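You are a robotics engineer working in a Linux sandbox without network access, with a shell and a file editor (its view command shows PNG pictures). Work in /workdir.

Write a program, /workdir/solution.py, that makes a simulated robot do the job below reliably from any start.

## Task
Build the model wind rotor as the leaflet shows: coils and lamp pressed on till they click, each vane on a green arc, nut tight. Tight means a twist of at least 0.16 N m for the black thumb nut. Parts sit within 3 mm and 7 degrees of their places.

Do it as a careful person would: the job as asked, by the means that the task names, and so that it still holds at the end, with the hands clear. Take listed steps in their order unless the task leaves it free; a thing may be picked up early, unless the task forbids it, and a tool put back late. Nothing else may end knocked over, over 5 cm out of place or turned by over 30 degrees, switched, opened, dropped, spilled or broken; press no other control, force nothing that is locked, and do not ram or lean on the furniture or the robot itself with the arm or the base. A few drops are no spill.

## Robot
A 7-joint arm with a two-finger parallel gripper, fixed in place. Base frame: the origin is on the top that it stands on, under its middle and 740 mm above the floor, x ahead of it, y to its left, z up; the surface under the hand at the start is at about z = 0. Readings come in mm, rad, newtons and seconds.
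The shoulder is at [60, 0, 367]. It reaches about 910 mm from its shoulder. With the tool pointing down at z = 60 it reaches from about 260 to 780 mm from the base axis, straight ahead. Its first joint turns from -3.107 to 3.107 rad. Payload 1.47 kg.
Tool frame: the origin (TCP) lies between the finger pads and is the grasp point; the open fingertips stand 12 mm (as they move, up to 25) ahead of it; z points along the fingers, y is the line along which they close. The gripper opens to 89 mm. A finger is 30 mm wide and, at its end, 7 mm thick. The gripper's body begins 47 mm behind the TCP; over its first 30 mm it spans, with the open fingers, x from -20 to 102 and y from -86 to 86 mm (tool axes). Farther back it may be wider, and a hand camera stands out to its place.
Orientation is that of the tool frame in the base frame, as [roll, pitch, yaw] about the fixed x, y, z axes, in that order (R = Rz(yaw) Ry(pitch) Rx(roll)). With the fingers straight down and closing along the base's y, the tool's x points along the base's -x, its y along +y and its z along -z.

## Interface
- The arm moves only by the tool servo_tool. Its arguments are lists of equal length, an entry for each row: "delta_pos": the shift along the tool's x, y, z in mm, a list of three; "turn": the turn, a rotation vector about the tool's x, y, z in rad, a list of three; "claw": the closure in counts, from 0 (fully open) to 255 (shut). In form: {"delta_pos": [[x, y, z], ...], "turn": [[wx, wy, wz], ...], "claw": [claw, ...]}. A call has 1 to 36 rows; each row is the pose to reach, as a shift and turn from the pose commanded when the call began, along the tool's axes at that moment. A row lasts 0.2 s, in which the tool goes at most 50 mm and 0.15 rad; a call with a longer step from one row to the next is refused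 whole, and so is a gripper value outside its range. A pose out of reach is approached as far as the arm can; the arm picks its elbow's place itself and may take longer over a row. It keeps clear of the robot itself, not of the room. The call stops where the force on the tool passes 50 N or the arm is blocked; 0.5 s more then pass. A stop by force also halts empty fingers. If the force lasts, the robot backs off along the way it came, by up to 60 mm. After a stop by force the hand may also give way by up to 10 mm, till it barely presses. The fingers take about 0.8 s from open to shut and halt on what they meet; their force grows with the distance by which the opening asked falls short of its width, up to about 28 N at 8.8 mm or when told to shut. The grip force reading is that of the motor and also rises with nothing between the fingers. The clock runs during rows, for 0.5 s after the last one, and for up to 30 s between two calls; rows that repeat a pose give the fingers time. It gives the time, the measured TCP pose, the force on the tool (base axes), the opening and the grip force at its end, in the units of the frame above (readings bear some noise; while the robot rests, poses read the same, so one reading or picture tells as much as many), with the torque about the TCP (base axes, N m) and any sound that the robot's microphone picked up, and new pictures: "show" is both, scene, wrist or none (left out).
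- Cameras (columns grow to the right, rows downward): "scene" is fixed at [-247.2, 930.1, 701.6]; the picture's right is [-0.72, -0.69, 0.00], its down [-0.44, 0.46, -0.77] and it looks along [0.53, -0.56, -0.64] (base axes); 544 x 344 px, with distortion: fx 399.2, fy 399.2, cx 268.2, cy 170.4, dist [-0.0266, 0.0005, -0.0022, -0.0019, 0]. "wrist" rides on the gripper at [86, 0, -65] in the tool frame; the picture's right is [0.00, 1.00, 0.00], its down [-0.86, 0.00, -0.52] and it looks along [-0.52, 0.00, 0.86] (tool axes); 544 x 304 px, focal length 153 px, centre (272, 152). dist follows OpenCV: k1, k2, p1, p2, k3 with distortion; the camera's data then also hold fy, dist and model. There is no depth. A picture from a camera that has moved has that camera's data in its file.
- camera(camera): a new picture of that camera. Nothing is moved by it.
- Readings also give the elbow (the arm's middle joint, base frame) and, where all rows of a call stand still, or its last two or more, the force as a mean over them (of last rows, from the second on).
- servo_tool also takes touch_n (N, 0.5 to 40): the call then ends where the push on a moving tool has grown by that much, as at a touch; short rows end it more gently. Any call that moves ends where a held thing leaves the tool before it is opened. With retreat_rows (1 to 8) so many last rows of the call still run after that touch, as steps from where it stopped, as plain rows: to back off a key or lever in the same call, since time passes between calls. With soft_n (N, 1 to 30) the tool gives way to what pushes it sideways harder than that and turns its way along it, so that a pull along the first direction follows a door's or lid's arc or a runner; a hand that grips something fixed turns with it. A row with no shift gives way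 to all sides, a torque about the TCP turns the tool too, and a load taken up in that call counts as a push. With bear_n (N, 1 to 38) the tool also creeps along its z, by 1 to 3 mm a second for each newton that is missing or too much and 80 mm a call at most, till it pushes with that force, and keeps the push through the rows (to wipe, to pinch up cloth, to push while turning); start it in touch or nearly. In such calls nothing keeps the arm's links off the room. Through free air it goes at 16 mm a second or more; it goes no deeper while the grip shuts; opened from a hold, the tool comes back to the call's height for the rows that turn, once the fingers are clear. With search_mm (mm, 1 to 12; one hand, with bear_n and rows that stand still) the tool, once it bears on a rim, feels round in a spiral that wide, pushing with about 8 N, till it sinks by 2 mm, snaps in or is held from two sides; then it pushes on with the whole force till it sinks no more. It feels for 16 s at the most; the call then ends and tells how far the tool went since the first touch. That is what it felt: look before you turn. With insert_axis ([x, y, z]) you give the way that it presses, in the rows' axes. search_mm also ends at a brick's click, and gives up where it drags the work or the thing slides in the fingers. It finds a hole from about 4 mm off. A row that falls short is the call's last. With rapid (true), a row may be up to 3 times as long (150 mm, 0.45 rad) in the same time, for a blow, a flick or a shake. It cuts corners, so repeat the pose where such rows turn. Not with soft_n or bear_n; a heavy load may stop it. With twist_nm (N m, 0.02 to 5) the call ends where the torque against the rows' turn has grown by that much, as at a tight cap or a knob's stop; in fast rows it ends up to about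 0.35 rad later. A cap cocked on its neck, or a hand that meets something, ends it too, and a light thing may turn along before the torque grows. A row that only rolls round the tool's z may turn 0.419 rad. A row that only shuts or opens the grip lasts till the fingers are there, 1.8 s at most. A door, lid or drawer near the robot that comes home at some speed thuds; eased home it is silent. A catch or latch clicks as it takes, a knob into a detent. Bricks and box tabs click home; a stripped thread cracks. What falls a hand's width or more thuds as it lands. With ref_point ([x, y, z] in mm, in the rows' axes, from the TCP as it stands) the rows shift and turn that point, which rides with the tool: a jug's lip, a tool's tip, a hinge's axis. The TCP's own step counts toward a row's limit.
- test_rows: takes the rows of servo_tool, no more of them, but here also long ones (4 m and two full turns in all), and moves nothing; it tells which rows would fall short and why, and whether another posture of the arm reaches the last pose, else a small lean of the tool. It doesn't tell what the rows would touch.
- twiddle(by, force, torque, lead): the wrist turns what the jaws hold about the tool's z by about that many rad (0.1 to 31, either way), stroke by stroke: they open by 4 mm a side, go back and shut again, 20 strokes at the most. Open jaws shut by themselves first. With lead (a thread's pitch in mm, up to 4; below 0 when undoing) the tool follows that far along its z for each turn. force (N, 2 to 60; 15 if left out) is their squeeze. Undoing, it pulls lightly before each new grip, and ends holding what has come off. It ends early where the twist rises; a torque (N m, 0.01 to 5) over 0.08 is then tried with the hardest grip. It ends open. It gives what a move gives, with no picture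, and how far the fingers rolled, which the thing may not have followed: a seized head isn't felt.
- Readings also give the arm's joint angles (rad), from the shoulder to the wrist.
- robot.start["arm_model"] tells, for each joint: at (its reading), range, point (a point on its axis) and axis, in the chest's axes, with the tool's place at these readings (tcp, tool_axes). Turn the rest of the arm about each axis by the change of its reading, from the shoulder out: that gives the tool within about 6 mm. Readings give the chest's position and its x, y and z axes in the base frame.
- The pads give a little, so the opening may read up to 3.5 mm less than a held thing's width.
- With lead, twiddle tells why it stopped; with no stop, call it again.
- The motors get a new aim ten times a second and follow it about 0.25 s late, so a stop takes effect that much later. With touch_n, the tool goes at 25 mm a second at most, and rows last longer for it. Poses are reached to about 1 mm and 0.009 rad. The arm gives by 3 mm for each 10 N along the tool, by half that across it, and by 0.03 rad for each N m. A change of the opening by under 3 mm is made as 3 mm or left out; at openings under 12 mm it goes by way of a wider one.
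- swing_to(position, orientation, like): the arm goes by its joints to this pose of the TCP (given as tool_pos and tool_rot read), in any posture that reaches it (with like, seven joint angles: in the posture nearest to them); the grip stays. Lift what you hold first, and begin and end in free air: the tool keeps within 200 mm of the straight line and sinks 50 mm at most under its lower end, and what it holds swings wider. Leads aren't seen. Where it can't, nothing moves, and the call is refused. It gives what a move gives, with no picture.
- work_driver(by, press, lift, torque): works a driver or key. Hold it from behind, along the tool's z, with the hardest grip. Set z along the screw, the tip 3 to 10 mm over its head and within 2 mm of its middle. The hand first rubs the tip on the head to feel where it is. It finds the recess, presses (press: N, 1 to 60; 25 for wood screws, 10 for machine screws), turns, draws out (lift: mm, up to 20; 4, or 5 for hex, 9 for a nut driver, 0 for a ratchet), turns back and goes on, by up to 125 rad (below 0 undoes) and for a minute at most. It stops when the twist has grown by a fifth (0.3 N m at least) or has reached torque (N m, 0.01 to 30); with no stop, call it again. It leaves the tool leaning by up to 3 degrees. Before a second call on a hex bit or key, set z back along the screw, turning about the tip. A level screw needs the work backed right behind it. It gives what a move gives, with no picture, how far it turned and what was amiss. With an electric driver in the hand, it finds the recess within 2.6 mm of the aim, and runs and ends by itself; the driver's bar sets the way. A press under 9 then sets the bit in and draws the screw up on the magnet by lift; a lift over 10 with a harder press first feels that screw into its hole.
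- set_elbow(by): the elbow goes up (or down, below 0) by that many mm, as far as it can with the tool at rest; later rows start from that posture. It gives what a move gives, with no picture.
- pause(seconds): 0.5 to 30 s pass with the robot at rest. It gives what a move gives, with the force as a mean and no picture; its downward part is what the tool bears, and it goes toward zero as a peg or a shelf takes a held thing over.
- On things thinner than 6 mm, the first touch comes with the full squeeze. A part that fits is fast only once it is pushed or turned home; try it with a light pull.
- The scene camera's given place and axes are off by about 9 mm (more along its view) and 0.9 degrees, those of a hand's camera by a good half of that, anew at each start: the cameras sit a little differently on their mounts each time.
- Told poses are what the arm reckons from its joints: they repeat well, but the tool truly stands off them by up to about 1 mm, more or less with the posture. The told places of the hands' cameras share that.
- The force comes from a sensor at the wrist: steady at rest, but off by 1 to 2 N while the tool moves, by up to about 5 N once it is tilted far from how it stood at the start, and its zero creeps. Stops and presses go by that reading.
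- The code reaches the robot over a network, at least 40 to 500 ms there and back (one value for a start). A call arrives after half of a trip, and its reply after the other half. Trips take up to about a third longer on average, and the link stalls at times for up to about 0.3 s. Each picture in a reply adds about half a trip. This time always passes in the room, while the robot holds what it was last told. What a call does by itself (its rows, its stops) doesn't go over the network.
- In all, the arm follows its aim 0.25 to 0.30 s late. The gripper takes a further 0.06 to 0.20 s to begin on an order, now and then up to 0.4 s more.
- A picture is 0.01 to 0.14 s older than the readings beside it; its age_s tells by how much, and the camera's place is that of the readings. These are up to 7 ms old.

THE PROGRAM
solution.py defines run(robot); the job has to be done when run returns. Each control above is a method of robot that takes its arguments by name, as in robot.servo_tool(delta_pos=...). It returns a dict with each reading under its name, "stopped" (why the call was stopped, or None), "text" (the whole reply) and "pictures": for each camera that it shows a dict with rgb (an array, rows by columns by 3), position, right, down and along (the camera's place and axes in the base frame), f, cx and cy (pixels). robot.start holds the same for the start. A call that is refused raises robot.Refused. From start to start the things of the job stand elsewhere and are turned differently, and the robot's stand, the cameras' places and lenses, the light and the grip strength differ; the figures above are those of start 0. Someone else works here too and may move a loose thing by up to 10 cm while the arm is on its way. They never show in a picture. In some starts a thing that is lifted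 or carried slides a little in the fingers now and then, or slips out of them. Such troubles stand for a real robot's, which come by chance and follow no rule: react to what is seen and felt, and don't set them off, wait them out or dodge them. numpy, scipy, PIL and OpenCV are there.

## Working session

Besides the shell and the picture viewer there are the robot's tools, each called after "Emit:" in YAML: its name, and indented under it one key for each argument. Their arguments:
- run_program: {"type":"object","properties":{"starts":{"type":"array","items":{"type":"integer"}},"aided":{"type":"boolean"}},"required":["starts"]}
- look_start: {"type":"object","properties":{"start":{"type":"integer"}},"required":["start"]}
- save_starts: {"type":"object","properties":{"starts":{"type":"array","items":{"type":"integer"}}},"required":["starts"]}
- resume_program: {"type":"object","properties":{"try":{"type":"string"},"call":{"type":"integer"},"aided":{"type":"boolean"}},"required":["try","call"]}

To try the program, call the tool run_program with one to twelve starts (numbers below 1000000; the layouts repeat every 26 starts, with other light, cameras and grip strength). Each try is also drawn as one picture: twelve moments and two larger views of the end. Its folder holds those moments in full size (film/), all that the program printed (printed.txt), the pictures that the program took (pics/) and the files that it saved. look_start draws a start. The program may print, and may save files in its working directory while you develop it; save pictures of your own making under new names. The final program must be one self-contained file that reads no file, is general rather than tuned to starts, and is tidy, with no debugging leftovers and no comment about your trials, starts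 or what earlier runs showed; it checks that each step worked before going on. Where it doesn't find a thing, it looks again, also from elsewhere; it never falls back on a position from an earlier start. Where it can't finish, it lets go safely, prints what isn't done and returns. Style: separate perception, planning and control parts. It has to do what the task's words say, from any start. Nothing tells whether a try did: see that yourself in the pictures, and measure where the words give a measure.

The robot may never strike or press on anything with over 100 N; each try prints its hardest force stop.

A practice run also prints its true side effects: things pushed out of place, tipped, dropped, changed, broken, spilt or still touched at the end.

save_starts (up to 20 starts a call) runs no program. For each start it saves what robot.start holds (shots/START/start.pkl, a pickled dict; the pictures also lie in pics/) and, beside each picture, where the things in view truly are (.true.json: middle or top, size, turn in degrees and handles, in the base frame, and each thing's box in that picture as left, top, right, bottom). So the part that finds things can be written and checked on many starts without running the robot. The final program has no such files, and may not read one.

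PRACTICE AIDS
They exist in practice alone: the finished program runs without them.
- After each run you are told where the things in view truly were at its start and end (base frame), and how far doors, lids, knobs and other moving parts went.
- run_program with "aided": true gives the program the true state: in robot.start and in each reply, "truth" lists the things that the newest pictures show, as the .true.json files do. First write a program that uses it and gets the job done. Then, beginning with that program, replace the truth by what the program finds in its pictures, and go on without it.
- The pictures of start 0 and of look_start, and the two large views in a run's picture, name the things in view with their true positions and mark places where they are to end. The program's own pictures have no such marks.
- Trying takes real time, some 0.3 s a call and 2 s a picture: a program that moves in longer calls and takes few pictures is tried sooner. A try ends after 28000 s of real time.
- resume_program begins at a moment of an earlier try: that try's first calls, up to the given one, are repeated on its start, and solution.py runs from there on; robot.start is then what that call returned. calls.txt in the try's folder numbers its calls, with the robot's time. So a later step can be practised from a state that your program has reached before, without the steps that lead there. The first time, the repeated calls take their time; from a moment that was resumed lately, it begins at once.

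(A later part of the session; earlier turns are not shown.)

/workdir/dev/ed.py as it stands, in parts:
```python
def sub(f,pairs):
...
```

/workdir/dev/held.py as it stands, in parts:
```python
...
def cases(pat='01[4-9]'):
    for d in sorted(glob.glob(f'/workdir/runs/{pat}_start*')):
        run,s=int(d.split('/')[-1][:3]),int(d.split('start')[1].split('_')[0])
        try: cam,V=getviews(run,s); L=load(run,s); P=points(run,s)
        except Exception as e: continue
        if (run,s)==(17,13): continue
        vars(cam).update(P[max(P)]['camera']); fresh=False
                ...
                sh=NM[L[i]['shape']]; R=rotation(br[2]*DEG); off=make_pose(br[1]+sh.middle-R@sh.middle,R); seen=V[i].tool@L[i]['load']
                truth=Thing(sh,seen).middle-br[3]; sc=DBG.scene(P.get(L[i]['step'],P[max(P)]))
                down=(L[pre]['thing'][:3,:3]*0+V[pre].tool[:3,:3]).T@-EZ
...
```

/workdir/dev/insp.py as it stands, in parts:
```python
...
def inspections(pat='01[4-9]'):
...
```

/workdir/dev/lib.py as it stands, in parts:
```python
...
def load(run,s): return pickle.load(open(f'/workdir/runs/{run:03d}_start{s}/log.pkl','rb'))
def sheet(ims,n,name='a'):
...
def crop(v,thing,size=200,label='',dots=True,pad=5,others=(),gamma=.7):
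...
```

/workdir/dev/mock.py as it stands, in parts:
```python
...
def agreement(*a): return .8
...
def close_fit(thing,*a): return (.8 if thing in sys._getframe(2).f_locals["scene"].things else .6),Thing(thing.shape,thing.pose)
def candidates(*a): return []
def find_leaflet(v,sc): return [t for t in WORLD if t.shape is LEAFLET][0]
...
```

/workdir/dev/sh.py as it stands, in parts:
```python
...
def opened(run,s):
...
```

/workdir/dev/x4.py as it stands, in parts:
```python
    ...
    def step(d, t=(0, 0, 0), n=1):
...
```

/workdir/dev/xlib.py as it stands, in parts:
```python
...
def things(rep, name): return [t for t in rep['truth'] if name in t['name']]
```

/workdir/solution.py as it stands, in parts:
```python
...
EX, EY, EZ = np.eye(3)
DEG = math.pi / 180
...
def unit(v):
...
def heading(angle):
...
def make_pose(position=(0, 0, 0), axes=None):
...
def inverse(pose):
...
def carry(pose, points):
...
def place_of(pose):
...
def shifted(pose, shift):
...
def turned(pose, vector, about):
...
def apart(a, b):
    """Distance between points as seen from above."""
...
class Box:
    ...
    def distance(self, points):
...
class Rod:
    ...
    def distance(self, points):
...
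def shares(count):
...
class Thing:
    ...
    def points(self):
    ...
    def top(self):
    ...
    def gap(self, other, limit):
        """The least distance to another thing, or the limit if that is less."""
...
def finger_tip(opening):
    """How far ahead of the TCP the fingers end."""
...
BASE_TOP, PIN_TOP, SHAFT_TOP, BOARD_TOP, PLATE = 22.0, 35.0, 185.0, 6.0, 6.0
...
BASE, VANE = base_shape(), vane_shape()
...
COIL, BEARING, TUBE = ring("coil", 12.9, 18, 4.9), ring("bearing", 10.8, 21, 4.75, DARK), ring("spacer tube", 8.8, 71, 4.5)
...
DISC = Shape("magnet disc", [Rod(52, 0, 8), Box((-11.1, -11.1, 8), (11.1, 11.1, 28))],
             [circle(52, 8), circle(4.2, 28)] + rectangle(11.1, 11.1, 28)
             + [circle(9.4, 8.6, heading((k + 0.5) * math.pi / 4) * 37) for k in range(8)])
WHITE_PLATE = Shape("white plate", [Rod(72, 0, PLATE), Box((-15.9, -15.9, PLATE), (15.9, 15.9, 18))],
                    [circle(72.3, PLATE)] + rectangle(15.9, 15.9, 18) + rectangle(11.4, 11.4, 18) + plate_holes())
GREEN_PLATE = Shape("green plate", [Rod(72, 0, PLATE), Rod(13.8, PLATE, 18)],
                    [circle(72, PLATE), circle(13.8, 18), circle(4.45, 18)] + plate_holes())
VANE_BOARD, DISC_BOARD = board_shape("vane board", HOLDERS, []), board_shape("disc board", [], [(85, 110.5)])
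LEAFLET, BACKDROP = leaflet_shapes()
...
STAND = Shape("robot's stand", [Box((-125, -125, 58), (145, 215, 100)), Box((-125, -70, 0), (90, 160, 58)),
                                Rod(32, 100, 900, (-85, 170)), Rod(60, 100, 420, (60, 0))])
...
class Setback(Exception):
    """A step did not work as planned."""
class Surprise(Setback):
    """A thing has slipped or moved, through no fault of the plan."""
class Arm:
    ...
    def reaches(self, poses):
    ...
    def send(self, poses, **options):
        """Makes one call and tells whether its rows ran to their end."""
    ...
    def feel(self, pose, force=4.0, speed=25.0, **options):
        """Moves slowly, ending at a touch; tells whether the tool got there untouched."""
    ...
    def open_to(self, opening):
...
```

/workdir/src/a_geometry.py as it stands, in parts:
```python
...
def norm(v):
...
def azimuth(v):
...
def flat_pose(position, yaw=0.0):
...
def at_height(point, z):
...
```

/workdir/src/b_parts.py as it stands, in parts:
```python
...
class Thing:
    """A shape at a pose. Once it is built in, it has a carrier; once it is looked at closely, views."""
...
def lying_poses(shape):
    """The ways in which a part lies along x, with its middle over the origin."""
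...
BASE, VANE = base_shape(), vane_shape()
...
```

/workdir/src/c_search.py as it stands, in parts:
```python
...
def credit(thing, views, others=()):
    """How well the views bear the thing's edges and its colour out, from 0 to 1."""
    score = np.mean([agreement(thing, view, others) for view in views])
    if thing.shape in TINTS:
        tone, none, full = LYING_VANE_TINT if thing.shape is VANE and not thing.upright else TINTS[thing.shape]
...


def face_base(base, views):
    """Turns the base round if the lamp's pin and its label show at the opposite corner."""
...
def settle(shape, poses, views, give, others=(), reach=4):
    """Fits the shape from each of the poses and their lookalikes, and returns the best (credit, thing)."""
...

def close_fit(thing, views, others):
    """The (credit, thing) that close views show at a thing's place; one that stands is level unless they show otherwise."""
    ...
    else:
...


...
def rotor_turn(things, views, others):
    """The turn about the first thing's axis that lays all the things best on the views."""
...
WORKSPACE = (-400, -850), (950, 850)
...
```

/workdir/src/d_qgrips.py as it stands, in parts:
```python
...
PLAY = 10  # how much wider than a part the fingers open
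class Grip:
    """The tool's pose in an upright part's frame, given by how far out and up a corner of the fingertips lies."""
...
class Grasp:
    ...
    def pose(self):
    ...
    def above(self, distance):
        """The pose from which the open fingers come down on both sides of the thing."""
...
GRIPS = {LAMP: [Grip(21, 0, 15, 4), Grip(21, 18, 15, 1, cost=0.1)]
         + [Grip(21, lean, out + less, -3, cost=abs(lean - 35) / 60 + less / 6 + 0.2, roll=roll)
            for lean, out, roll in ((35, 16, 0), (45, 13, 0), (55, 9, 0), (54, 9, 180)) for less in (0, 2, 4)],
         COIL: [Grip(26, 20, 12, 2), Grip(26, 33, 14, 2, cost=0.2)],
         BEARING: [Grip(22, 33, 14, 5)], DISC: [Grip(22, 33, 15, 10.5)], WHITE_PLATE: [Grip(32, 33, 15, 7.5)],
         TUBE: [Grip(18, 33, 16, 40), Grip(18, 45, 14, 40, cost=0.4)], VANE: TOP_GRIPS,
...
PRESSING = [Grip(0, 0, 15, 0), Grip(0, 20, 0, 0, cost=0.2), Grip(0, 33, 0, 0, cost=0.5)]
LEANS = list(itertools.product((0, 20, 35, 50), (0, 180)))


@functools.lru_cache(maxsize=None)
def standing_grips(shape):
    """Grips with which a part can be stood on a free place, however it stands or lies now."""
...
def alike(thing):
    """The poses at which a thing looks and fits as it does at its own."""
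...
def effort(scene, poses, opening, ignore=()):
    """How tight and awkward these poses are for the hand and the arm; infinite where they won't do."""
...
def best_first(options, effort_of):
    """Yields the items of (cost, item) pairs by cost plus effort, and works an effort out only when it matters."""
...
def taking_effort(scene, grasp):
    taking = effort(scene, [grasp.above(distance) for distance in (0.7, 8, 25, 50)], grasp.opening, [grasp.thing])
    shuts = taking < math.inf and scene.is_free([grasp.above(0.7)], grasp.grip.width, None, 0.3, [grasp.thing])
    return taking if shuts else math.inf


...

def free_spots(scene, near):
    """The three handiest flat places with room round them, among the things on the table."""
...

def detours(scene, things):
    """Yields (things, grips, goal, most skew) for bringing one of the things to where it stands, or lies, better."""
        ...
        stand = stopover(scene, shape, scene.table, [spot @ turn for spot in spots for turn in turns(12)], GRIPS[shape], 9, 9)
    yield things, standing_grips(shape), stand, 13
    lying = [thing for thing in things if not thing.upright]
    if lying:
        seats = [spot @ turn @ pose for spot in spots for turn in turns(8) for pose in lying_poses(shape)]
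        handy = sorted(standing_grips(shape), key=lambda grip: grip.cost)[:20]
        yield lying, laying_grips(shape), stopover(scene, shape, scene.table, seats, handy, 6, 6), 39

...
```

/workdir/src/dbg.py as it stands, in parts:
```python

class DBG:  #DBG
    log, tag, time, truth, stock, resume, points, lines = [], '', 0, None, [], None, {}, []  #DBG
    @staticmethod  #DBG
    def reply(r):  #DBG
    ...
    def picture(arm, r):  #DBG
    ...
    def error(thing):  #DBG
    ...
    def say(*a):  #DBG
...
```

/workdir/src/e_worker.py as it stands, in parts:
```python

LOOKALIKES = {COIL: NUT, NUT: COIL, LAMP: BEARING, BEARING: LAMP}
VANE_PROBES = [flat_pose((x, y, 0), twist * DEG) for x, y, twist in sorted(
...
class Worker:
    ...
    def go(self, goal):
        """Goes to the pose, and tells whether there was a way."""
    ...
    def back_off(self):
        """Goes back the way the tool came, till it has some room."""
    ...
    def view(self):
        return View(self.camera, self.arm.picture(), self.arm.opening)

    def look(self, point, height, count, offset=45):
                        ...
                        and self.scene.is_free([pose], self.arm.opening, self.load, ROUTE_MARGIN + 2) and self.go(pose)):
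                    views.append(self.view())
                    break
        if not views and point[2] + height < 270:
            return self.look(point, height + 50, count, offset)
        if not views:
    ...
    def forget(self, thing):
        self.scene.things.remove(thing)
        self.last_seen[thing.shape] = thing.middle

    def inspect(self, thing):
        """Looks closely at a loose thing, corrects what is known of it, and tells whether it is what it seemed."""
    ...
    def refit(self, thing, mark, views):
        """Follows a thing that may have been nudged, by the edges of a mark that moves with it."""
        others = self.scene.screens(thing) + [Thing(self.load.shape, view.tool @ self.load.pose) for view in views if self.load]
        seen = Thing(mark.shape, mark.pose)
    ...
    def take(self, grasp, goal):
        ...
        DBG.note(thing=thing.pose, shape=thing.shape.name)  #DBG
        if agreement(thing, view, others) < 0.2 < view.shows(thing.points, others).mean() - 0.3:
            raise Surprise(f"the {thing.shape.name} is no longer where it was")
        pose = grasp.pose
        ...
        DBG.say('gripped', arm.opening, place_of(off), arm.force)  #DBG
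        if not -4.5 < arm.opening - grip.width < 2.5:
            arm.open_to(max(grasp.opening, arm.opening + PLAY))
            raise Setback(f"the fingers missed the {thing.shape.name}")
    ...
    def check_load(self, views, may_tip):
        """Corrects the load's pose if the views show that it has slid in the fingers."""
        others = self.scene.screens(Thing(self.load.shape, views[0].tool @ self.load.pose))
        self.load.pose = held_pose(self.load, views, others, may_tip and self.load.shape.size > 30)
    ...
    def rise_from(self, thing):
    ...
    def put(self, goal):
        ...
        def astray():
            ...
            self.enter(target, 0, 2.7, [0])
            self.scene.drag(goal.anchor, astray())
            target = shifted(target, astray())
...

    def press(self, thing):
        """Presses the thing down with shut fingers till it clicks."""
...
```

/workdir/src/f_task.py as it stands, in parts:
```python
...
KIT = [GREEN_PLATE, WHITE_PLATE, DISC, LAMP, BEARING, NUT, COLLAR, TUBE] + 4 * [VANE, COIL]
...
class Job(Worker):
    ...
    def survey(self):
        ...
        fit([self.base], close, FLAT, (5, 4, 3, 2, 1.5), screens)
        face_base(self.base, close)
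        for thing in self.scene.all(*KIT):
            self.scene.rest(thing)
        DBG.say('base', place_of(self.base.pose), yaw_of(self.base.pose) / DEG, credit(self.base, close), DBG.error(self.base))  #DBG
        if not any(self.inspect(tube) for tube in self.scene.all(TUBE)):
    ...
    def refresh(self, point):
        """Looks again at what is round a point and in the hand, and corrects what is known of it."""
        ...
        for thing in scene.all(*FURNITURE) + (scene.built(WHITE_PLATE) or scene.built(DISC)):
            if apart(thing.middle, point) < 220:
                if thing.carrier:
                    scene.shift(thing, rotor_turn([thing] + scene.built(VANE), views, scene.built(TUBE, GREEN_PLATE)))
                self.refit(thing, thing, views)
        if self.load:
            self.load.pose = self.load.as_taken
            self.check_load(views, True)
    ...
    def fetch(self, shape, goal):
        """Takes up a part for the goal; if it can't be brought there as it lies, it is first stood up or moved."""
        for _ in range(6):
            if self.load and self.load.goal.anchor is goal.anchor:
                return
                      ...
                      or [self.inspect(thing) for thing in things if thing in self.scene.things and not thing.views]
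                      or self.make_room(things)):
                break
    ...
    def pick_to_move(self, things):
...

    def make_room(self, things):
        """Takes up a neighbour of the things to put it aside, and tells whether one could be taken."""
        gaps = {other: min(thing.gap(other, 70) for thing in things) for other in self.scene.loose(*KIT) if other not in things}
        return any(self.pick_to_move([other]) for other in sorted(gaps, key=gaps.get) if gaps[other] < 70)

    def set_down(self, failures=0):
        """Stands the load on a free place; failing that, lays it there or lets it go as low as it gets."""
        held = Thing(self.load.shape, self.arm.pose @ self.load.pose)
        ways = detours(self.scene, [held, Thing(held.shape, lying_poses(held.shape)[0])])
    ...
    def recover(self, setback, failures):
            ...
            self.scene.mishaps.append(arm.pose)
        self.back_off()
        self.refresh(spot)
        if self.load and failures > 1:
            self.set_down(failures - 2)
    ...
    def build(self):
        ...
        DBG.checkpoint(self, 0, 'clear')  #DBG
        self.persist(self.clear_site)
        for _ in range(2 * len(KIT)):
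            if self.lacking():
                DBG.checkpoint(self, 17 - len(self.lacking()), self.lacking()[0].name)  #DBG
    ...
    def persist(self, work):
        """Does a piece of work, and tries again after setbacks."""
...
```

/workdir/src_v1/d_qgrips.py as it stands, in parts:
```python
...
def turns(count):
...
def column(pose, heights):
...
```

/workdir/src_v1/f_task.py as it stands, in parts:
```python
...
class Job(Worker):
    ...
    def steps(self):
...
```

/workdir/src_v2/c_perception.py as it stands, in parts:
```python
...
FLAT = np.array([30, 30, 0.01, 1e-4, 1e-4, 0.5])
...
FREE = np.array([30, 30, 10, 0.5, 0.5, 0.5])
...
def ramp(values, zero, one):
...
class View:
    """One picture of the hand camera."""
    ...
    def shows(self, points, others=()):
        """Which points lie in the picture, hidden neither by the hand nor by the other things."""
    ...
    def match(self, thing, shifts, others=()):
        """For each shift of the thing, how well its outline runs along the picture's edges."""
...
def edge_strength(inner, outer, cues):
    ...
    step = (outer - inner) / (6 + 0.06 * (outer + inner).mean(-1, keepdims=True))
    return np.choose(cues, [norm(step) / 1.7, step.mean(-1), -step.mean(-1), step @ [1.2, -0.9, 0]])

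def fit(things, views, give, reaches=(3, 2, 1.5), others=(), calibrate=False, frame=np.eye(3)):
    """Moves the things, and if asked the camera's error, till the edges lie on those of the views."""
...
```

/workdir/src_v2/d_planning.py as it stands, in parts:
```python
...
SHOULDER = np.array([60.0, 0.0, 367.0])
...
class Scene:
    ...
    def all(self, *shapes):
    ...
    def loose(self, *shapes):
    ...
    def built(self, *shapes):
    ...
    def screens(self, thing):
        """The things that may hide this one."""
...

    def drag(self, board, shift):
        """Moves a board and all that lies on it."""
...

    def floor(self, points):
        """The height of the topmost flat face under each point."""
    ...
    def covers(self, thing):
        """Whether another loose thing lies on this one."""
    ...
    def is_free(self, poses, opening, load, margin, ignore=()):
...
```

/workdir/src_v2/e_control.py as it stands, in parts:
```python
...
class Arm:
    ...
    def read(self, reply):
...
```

```bash
cd /workdir && export OMP_NUM_THREADS=1; cat > /tmp/s7.py <<'E'
import sys; sys.argv=['x']; __name__='x'
exec(open('/workdir/dev/sh.py').read())
cam,V,L,P=opened(21,22); ims=[]
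for i in 117,126:
    vs=V[i-1:i+1]; t=Thing(VANE,L[i]['thing'])
    u=Thing(VANE,flat_pose(at_height(t.middle,0),azimuth(t.pose[:3,2]))@lying_poses(VANE)[0]); print(u.middle,u.pose[2,1],credit(u,vs),[agreement(u,v) for v in vs],[x['centre'] for x in L[i]['truth'] if 'rotor vane' in x['name']])
    ims+=[crop(v,u,320,pad=8) for v in vs]
    for r in (3,2,1.5),np.geomspace(8,2,4):
        w=Thing(VANE,u.pose); fit([w],vs,FREE,r); print('  ',w.middle,w.pose[2,1],credit(w,vs))
    ims+=[crop(v,w,320,pad=8) for v in vs]
sheet(ims,4)
E
python3 /tmp/s7.py; cat dev/insp.py
```

```text
[297.78 582.24   9.6 ] 1.0 0.43204009720688696 [np.float64(0.48800020972285185), np.float64(0.3760799846909221)] [[298.0, 582.0, 10.0], [289.0, 92.0, 100.0], [317.0, 151.0, 100.0], [376.0, 124.0, 100.0]]
   [297.81 584.14  12.54] 0.9847717528231906 0.5244688744998505
   [297.84 582.45  12.34] 0.999444078462811 0.4154673399940363
[298.17 579.84   9.6 ] 1.0 0.44691616235071246 [np.float64(0.4490277253725753), np.float64(0.44480459932884964)] [[298.0, 580.0, 10.0], [289.0, 92.0, 100.0], [317.0, 151.0, 100.0], [376.0, 124.0, 100.0]]
   [298.28 581.53  10.88] 0.9864513817765119 0.6272157371126886
   [298.44 580.9   13.78] 0.9951691356768525 0.49588561008173837
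# all close inspections of the runs: (name, views, thing as fitted, error to truth or None, score, scene)
exec(open('/workdir/dev/lib.py').read()); import re,collections
def inspections(pat='01[4-9]'):
    for d in sorted(glob.glob(f'/workdir/runs/{pat}_start*')):
        run,s=int(d.split('/')[-1][:3]),int(d.split('start')[1].split('_')[0])
        try: cam,V=getviews(run,s); L=load(run,s); P=points(run,s)
        except Exception as e: continue
        if (run,s)==(17,13): continue
        vars(cam).update(P[max(P)]['camera'])
        for line in open(d+'/say.txt'):
            w=line.split()
            if len(w)>2 and w[2]=='inspect':
                i=int(w[1][1:]); e=re.findall(r'ERR\[([^\]]*)\]',line); e=norm(np.array(e[0].split(),float)) if e else -1
                if 'thing' in L[i]: yield f'{run}:{s}:{i}',[v for v in V[i-1:i+1] if v.tag=='inspect'],Thing(NM[L[i]['shape']],L[i]['thing']),e,float(re.findall(r' (0\.\d+) \[',line)[0]),DBG.scene(P[min(L[i]['step'],max(P))])
```

View /workdir/v/a.png

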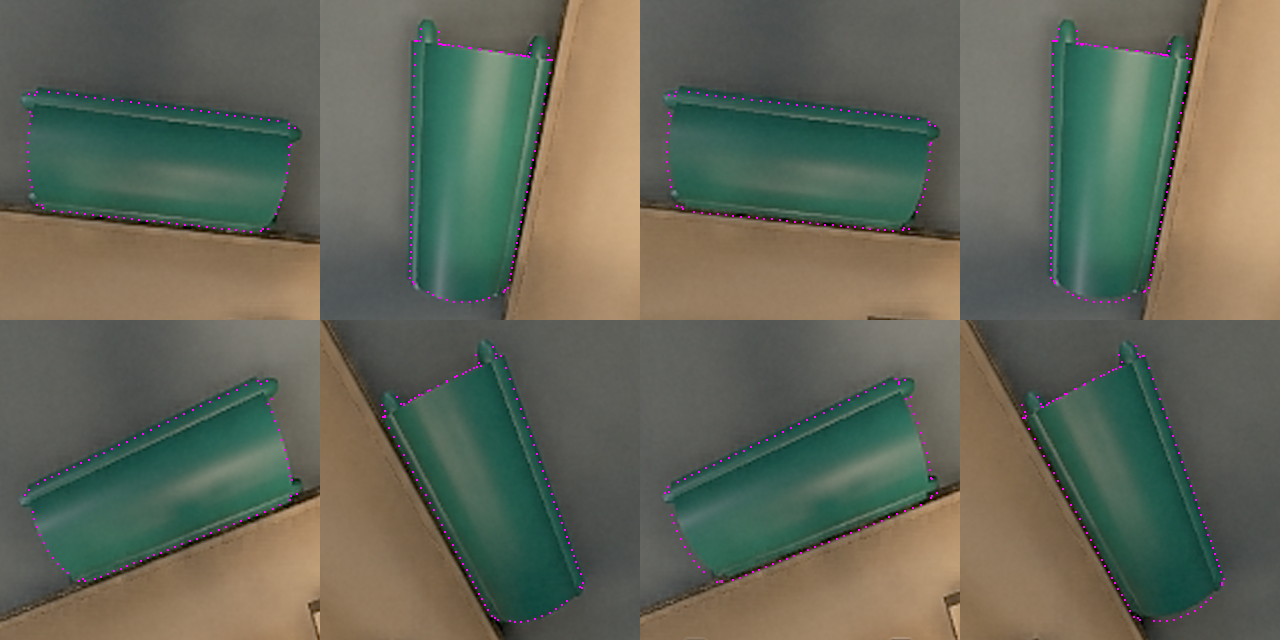

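```bash
cd /workdir && export OMP_NUM_THREADS=1; cat > dev/vanes.py <<'E'
# benchmark of lying/standing vane inspections -> /tmp/vanes.pkl (cached)
exec(open('/workdir/dev/insp.py').read().replace("P[min(L[i]['step'],max(P))]","P.get(L[i]['step'],P[max(P)])")); import os,copy
def cached():
    if not os.path.exists('/tmp/vanes.pkl'):
        C=[]
        for pat in '017','02[0-9]':
            for name,vs,t,e,score,sc in inspections(pat):
                if t.shape is VANE and len(vs)==2:
                    tr=min([x for v in vs for x in v.truth or [] if 'rotor vane' in x['name']],key=lambda x:norm(t.middle-x['centre']),default=None)
                    if tr and norm(t.middle-tr['centre'])<15: C.append((name,vs,t.pose,tr))
        pickle.dump(C,open('/tmp/vanes.pkl','wb'))
    return pickle.load(open('/tmp/vanes.pkl','rb'))
E
cat > /tmp/v1.py <<'E'
exec(open('/workdir/dev/vanes.py').read())
C=cached()
def make(kind):
    def es(inner,outer,cues):
        d=(6 + 0.06 * (outer + inner).mean(-1, keepdims=True)); step=(outer-inner)/d
        if kind[0]=='lin': g=step@kind[1]
        else:
            f=lambda c:np.maximum(c[...,1]-c[...,0],-kind[1]*c[...,1]); g=(f(inner)-f(outer))/d[...,0]*kind[2]
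        return np.choose(cues,[norm(step)/1.7,step.mean(-1),-step.mean(-1),g])
    return es
def one(kind):
    global edge_strength
    edge_strength=make(kind); R={0:[],1:[]}; bad=[]
    for name,vs,pose,tr in C:
        sc,t=settle(VANE,[pose],vs,FLAT if abs(pose[2,2])>.9999 else FREE,(),8); d=t.middle-tr['centre']; R[int(t.upright)].append([norm(d[:2]),d[2],abs(d[2]),sc])
        if norm(d)>2.5: bad.append(name)
    print(kind,[(len(r),np.mean(r,0)) for r in R.values()],len(bad),bad[:14],flush=True)
from multiprocessing import Pool
with Pool(2) as p: p.map(one,[('lin',[1.2,-.9,0]),('lin',[1.1,-1.1,0]),('rect',0,1.3),('rect',.08,1.2)],1)
E
timeout 575 python3 /tmp/v1.py
```

```text
(no output)
```

```bash
cd /workdir && export OMP_NUM_THREADS=1; ls -la /tmp/vanes.pkl; free -m | head -2; pkill -f v1.py; cat > /tmp/v0.py <<'E'
exec(open('/workdir/dev/vanes.py').read())
t=time.time(); C=cached(); print(len(C),time.time()-t); t=time.time()
name,vs,pose,tr=C[0]; settle(VANE,[pose],vs,FREE,(),8); print(time.time()-t)
E
timeout 200 python3 /tmp/v0.py
```

```text
-rw-r--r-- 1 agent agent 664065726 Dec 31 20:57 /tmp/vanes.pkl
               total        used        free      shared  buff/cache   available
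Mem:            3984         302        3754          13         103        3681
167 0.5918412208557129
0.289745569229126
```

```bash
cd /workdir && export OMP_NUM_THREADS=1; sed -i 's/^        if norm(d)>2.5: bad.append(name)/        if norm(d)>2.5: bad.append(name)\n        for v in vs: v.toned=None/' /tmp/v1.py; timeout 280 python3 /tmp/v1.py
```

```text
('lin', [1.1, -1.1, 0]) [(100, array([0.87, 0.05, 0.68, 0.74])), (67, array([0.76, 0.3 , 0.3 , 0.54]))] 3 ['17:7:184', '20:15:173', '21:60:107']
('lin', [1.2, -0.9, 0]) [(100, array([1.01, 0.26, 0.72, 0.74])), (67, array([0.77, 0.3 , 0.3 , 0.69]))] 8 ['17:7:184', '17:9:154', '20:15:173', '21:22:117', '21:22:131', '21:22:136', '21:22:141', '21:22:146']
('rect', 0, 1.3) [(100, array([ 0.9 , -0.09,  0.76,  0.75])), (67, array([1.  , 0.3 , 0.3 , 0.26]))] 4 ['17:7:184', '20:15:173', '20:21:214', '21:60:107']
('rect', 0.08, 1.2) [(100, array([0.88, 0.14, 0.8 , 0.75])), (67, array([0.82, 0.3 , 0.3 , 0.38]))] 5 ['17:7:184', '17:9:154', '20:15:173', '20:21:214', '21:60:107']
```

```bash
cd /workdir && export OMP_NUM_THREADS=1; sed -i "s/^with Pool.*/with Pool(2) as p: p.map(one,[('lin',[1.25,-1.1,0]),('lin',[1.3,-1.2,0])],1)/" /tmp/v1.py; timeout 200 python3 /tmp/v1.py
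```

```text
('lin', [1.25, -1.1, 0]) [(100, array([0.9 , 0.19, 0.67, 0.75])), (67, array([0.77, 0.3 , 0.3 , 0.66]))] 3 ['17:7:184', '17:9:154', '20:15:173']
('lin', [1.3, -1.2, 0]) [(100, array([0.9 , 0.26, 0.78, 0.76])), (67, array([0.76, 0.3 , 0.3 , 0.64]))] 4 ['17:7:184', '17:9:154', '20:15:173', '21:60:107']
```

```bash
cd /workdir && export OMP_NUM_THREADS=1; rm /tmp/vanes.pkl; cp -r src src_v3; cat > /tmp/e4.py <<'E'
exec(open('dev/ed.py').read())
sub('c_perception.py',[("step @ [1.2, -0.9, 0]","step @ [1.25, -1.1, 0]")])
sub('c_search.py',[
("""    score = np.mean([agreement(thing, view, others) for view in views])
""","""    score = np.mean([agreement(thing, view, others) for view in views]) * ramp(thing.points[:, 2].min(), -13, -3)
"""),
("def close_fit(",'''def track(thing, views, others, span):
    """The motion of a thing that is seen to have been slid by up to span and turned a little; else None."""
    before = credit(thing, views, others)
    if before > 0.45 or np.mean([view.shows(thing.points, others).mean() for view in views]) < 0.4:
        return None
    along = np.linspace(-span, span, 21 + span // 2)
    shifts = np.array([(x, y, 0) for x in along for y in along if math.hypot(x, y) < span])
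    trials = [Thing(thing.shape, turned(thing.pose, EZ * angle, thing.middle))
              for angle in (shares(thing.shape.size / 10) - 0.5) * 0.5]
    for trial in trials:
        trial.pose = shifted(trial.pose, shifts[sum(view.match(trial, shifts, others) for view in views).argmax()])
        fit([trial], views, FLAT, (4, 3, 2, 1.5), others)
    best = max(trials, key=lambda trial: credit(trial, views, others))
    DBG.say('track', thing.shape.name, before, credit(best, views, others), best.middle - thing.middle, DBG.error(best))  #DBG
    moved = credit(best, views, others) > max(0.5, before + 0.2) and apart(best.middle, thing.middle) > span / 9
    return best.pose @ inverse(thing.pose) if moved else None


def close_fit(''')])
sub('d_planning.py',[(("    def drag(","    def floor("),'''    def drag(self, board, motion):
        """Moves a board or the base, and all that lies on it or is built on it."""
        for thing in self.loose(*GRIPS):
            if thing.gap(board, 3) < 3:
                thing.pose, thing.views = motion @ thing.pose if self.floor(thing.middle) else thing.pose, []
        self.shift(board, motion)

''')])
sub('d_qgrips.py',[
("LEANS = list(itertools.product((0, 20, 35, 50), (0, 180)))\n","""LEANS = list(itertools.product((0, 20, 35, 50), (0, 180)))
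PULLING = [Grip(0, lean, 0, 0, cost=abs(lean - 20) / 60, roll=roll) for lean, roll in LEANS]
"""),
("""    shuts = taking < math.inf and scene.is_free([grasp.above(0.7)], grasp.grip.width, None, 0.3, [grasp.thing])
    return taking if shuts else math.inf
""","""    shutting = np.arange(grasp.grip.width, grasp.opening - 3, 12) if taking < math.inf else ()
    return taking if all(scene.is_free([grasp.above(0.7)], opening, None, 0.3, [grasp.thing]) for opening in shutting) else math.inf
"""),
(("def free_spots(","def detours("),'''def crowding(scene, points, spared=None):
    """How hemmed in these places are: about 1 where the hand just has room."""
    total = 0
    for thing in scene.things[1:]:
        is_board = thing.shape in (VANE_BOARD, DISC_BOARD)
        room = np.min([solid.distance(carry(inverse(thing.pose), points)) for solid in thing.shape.solids[is_board:]], 0)
        total += (min(130, 45 + thing.top[2] * (not is_board)) / room.clip(1)) ** 4 * (thing is not spared)
    return total


def remoteness(points):
    return abs(apart(points, SHOULDER) - 430) / 120


def free_spots(scene, near):
    """The three handiest flat places with room round them, among the things on the table."""
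    grid = np.array([(x, y, 0.0) for x, y in itertools.product(*(range(low, high, 15) for low, high in zip(*WORKSPACE)))])
    known = Delaunay(np.concatenate([thing.points[:, :2] for thing in scene.all(STAND, VANE_BOARD, DISC_BOARD)]))
    grid = grid[known.find_simplex(grid[:, :2]) >= 0]
    grid[:, 2] = scene.floor(grid)
    bother = apart(grid, near) / 400 + remoteness(grid) ** 2 + crowding(scene, grid) + 100 * (grid[:, 2] > BOARD_TOP + 1)
    spots = []
    for _ in range(3):
        spots.append(make_pose(grid[bother.argmin()]))
        bother[apart(grid, place_of(spots[-1])) < 60] = math.inf
    return spots


def pulls(scene, thing):
    """Yields (pose of the shut fingers on the thing, shift) for sliding it to a handier place, the best first."""
    def bother(shift):
        return remoteness(thing.middle + shift) ** 3 + crowding(scene, thing.middle + shift, thing) ** 0.5

    def slides(shift):
        way = steps(thing.pose, shifted(thing.pose, shift), 3, 1)
        return all(Thing(thing.shape, shifted(pose, EZ)).gap(other, 0.1) > least for other, least in gaps.items() for pose in way)

    gaps = {other: thing.gap(other, 0.1) - 0.7 for other in scene.things[1:] if other is not thing and other.shape is not BACKDROP}
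    shifts = [heading(azimuth(thing.pose[:3, 2]) + angle) * length for angle in np.arange(0, 360, 10) * DEG for length in (25, 50, 100)]
    crests = [thing.top + thing.pose[:3, 2] * along for along in ((0, 28, -28) if thing.shape is VANE else [0])]
    touches = [(finger.cost, make_pose(crest) @ turn @ finger.pose) for finger in PULLING for turn in turns(24) for crest in crests]
    better = [shift for shift in sorted(shifts, key=bother) if bother(shift) < bother(0)]
    for shift in itertools.islice(filter(slides, better), 8):
        def trouble(pose):
            return effort(scene, column(pose, (0, -4, 30)) + [shifted(pose, shift * share) for share in (0.3, 0.6, 1)], 0, [thing])

        ahead = [(cost - carry(pose, EZ * finger_tip(0)) @ unit(shift) / 60, pose) for cost, pose in touches]
        yield from ((pose, shift) for pose in itertools.islice(best_first(ahead, trouble), 2))


'''),
("    yield things, standing_grips(shape), stand, 13\n","    yield things, standing_grips(shape), stand, 0 if shape is VANE else 13\n"),
("handy, 6, 6), 39","handy, 6, 6), 26"),
("""        seats = [spot @ turn @ pose for spot in spots for turn in turns(8) for pose in lying_poses(shape)]
""","""        as_now = shifted(lying[0].pose, -at_height(lying[0].middle, lying[0].points[:, 2].min()))
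        seats = [spot @ turn @ pose for spot in spots for turn in turns(8) for pose in lying_poses(shape) + alike(Thing(shape, as_now))[:2]]
"""),
])
sub('e_worker.py',[
("""        return View(self.camera, self.arm.picture(), self.arm.opening)
""","""        \"\"\"A new view, in which the base, whose shaft the arm must keep clear of, is where it is thought to be.\"\"\"
        scene, view = self.scene, View(self.camera, self.arm.picture(), self.arm.opening)
        for base in scene.all(BASE):
            motion = track(base, [view], scene.all(STAND, LEAFLET) + scene.built(DISC, WHITE_PLATE) + self.held_in([view]), MOST_MOVE)
            if motion is not None:
                scene.drag(base, motion)
                raise Surprise("the base has been moved")
        return view

    def held_in(self, views):
        return [Thing(self.load.shape, view.tool @ self.load.pose) for view in views if self.load]
"""),
("self.scene.screens(thing) + [Thing(self.load.shape, view.tool @ self.load.pose) for view in views if self.load]","self.scene.screens(thing) + self.held_in(views)"),
("self.scene.screens(Thing(self.load.shape, views[0].tool @ self.load.pose))","self.scene.screens(self.held_in(views)[0])"),
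("LOOKALIKES = {","MOST_MOVE = 110  # how far someone else may move a thing\nLOOKALIKES = {"),
("""        if agreement(thing, view, others) < 0.2 < view.shows(thing.points, others).mean() - 0.3:
            raise Surprise(""","""        unseen = agreement(thing, view, others) < 0.2 and view.shows(thing.points, others).mean() > 0.5
        if unseen or track(thing, [view], others, 24) is not None:
            thing.views = []
            raise Surprise("""),
("        if not -4.5 < arm.opening - grip.width < 2.5:\n","        if not grip.width - 4.5 < arm.opening < grasp.opening - PLAY + 2.5:\n"),
("""        self.scene.things.remove(thing)
        held =""","""        self.scene.things.remove(thing)
        for neighbour in others:
            neighbour.views = []
        held ="""),
("self.scene.drag(goal.anchor, astray())","self.scene.drag(goal.anchor, make_pose(astray()))"),
("    def press(self, thing):",'''    def pull(self, thing):
        """Slides a thing to a handier place under the shut fingers, and tells whether there was a way to."""
        arm = self.arm
        for pose, shift in pulls(self.scene, thing):
            arm.open_to(0)
            if self.go(shifted(pose, EZ * 15)) and arm.reaches([pose, shifted(pose, shift)]):
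                DBG.say('pull', place_of(pose), pose[:3, 2], shift)  #DBG
                arm.feel(shifted(pose, -EZ * 22), 3)
                start = shifted(arm.pose, -EZ * 2)
                arm.send([start])
                DBG.say('pressing', place_of(arm.pose) - place_of(pose), arm.force)  #DBG
                arm.feel(shifted(start, shift), 15)
                DBG.say('pulled', place_of(arm.pose) - place_of(pose), arm.force)  #DBG
                thing.pose, thing.views = shifted(thing.pose, at_height(place_of(arm.pose) - place_of(start), 0)), []
                self.rise_from(thing)
                return True
        return False

    def press(self, thing):''')])
sub('f_task.py',[
("""                if thing.carrier:
                    scene.shift(thing, rotor_turn([thing] + scene.built(VANE), views, scene.built(TUBE, GREEN_PLATE)))
""","""                if thing.carrier:
                    scene.shift(thing, rotor_turn([thing] + scene.built(VANE), views, scene.built(TUBE, GREEN_PLATE)))
                elif (motion := track(thing, views, scene.screens(thing), MOST_MOVE)) is not None:
                    scene.drag(thing, motion)
"""),
("if apart(thing.middle, point) < 220:","if apart(thing.middle, point) < thing.shape.size + 120:"),
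("""                      or self.make_room(things)):""","""                      or self.make_room(things)):"""),
(("    def make_room(","    def set_down("),'''    def make_room(self, things):
        """Takes up a neighbour of the things to put it aside, or slides one of them; tells whether that could be done."""
        gaps = {other: min(thing.gap(other, 70) for thing in things) for other in self.scene.loose(*KIT) if other not in things}
        low = [thing for thing in things if thing.top[2] - thing.points[:, 2].min() < 45 and not self.scene.covers(thing)]
        return (any(self.pick_to_move([other]) for other in sorted(gaps, key=gaps.get) if gaps[other] < 70)
                or any(self.pull(thing) for thing in sorted(low, key=lambda thing: remoteness(thing.middle))))

'''),
("        for _ in range(6):\n            if self.load and","        for _ in range(9):\n            if self.load and"),
("""        self.back_off()
        self.refresh(spot)
""","""        self.view()
        self.back_off()
        self.refresh(spot)
"""),
("""        face_base(self.base, close)
""","""        face_base(self.base, close)
        if credit(self.base, close, screens) < 0.35:
            raise Setback("the views of the base don't agree")
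"""),
("        self.persist(self.clear_site)\n","        self.persist(self.clear_site)\n        if DBG.trial: return DBG.trial(self)  #DBG\n"),
])
sub('dbg.py',[("class DBG:  #DBG\n","class DBG:  #DBG\n    trial = None  #DBG\n")])
E
python3 /tmp/e4.py; ./build.sh; sed -i 's/^def candidates(\*a): return \[\]/def candidates(*a): return []\ndef track(*a): return None/' dev/mock.py; T=250 timeout 280 python3 dev/mock.py 0 8 | cut -c1-300;  grep -n -e '=====' -e SETB -e 'no route' -e ' pre ' -e ' pull ' /tmp/mock0.txt | sed -n '/10 vane/,$p' | head -40 | cut -c1-150
```

```text
2329 solution.py
8 cpu 58 sim 939 calls 554 pics 124 noroute 0 The rotor is built. | 
0 cpu 99 sim 1102 calls 633 pics 143 noroute 0 The rotor is built. | 
120:507.0 #63 ===== 10 vane
123:517.2 #66 pre 0.8  [ 1.2 1. 0. 1.4 -0.5 1.2 2.5] cost 0.23 0.19
129:550.2 #70 pre 0.8  [ 1.2 0.9 0. 1.3 0.1 0.8 -0.5] cost 0.0 0.0
136:580.4 #73 ===== 11 vane
139:590.6 #76 pre 0.8  [ 1.2 1. 0. 1.3 -0.5 0.8 -1.6] cost 1.71 1.7
143:617.6 #80 pre 0.8  [ 1.1 0.7 0. 2.3 -1.4 -0.6 0.3] cost 0.99 0.98
149:654.0 #84 pre 0.8  [ 1.2 0.9 0. 1.3 0.1 0.8 -0.5] cost 0.0 0.0
156:684.6 #87 ===== 12 vane
159:696.8 #90 pre 0.8  [ 1.4 1.2 0. 0.9 -0.8 0.9 -1.3] cost 2.61 0.72
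163:731.4 #94 pre 0.8  [ 1.8 0.8 0. 2.6 0.4 -1. 0.2] cost 0.57 0.5
169:769.0 #98 pre 0.8  [ 1.2 0.9 0. 1.3 0.1 0.8 -0.5] cost 0.0 0.0
176:799.2 #101 ===== 13 vane
179:815.4 #103 pull [449.1 725.6 56.2] [ 0.1 0.6 -0.8] [-94. 34. 0.]
184:833.8 #105 pull [355.6 759.6 56.2] [-0. 0.6 -0.8] [-100. -0.2 0. ]
189:854.2 #107 pull [256.1 759.4 56.2] [-0.1 0.6 -0.8] [-100. -0.2 0. ]
194:873.0 #109 pull [154.1 766.5 55.7] [-0.1 0.3 -0.9] [-86.5 -50.2 0. ]
199:887.2 #111 SETBACK the vane can't be taken
203:901.2 #116 pull [ 64.2 713.7 55.7] [-0.3 0.2 -0.9] [-17.2 -98.5 0. ]
207:924.2 #119 pre 0.8  [ 1.2 1.2 0. 1. 0.7 1.4 -2.2] cost 0.97 0.86
213:956.8 #123 pre 0.8  [1.2 0.9 0. 1.3 0.1 0.8 2.6] cost 0.0 0.0
220:983.4 #126 ===== 14 green plate
223:992.6 #129 pre 0.8  [0.1 0.2 0. 2.6 0. 0.5 0. ] cost 0.33 0.33
231:1019.2 #132 ===== 15 collar
234:1027.4 #135 pre 0.8  [ 1.3 1.1 0. 1. -0. 1. -0. ] cost 0.0 0.0
241:1053.4 #138 ===== 16 thumb nut
244:1062.4 #141 pre 0.8  [ 1.2 0.8 0. 1.6 -0. 0.7 0.9] cost 0.0 0.0
250:1098.6 #142 ===== 17 end
251:1101.8 #142 ===== 17 end
```

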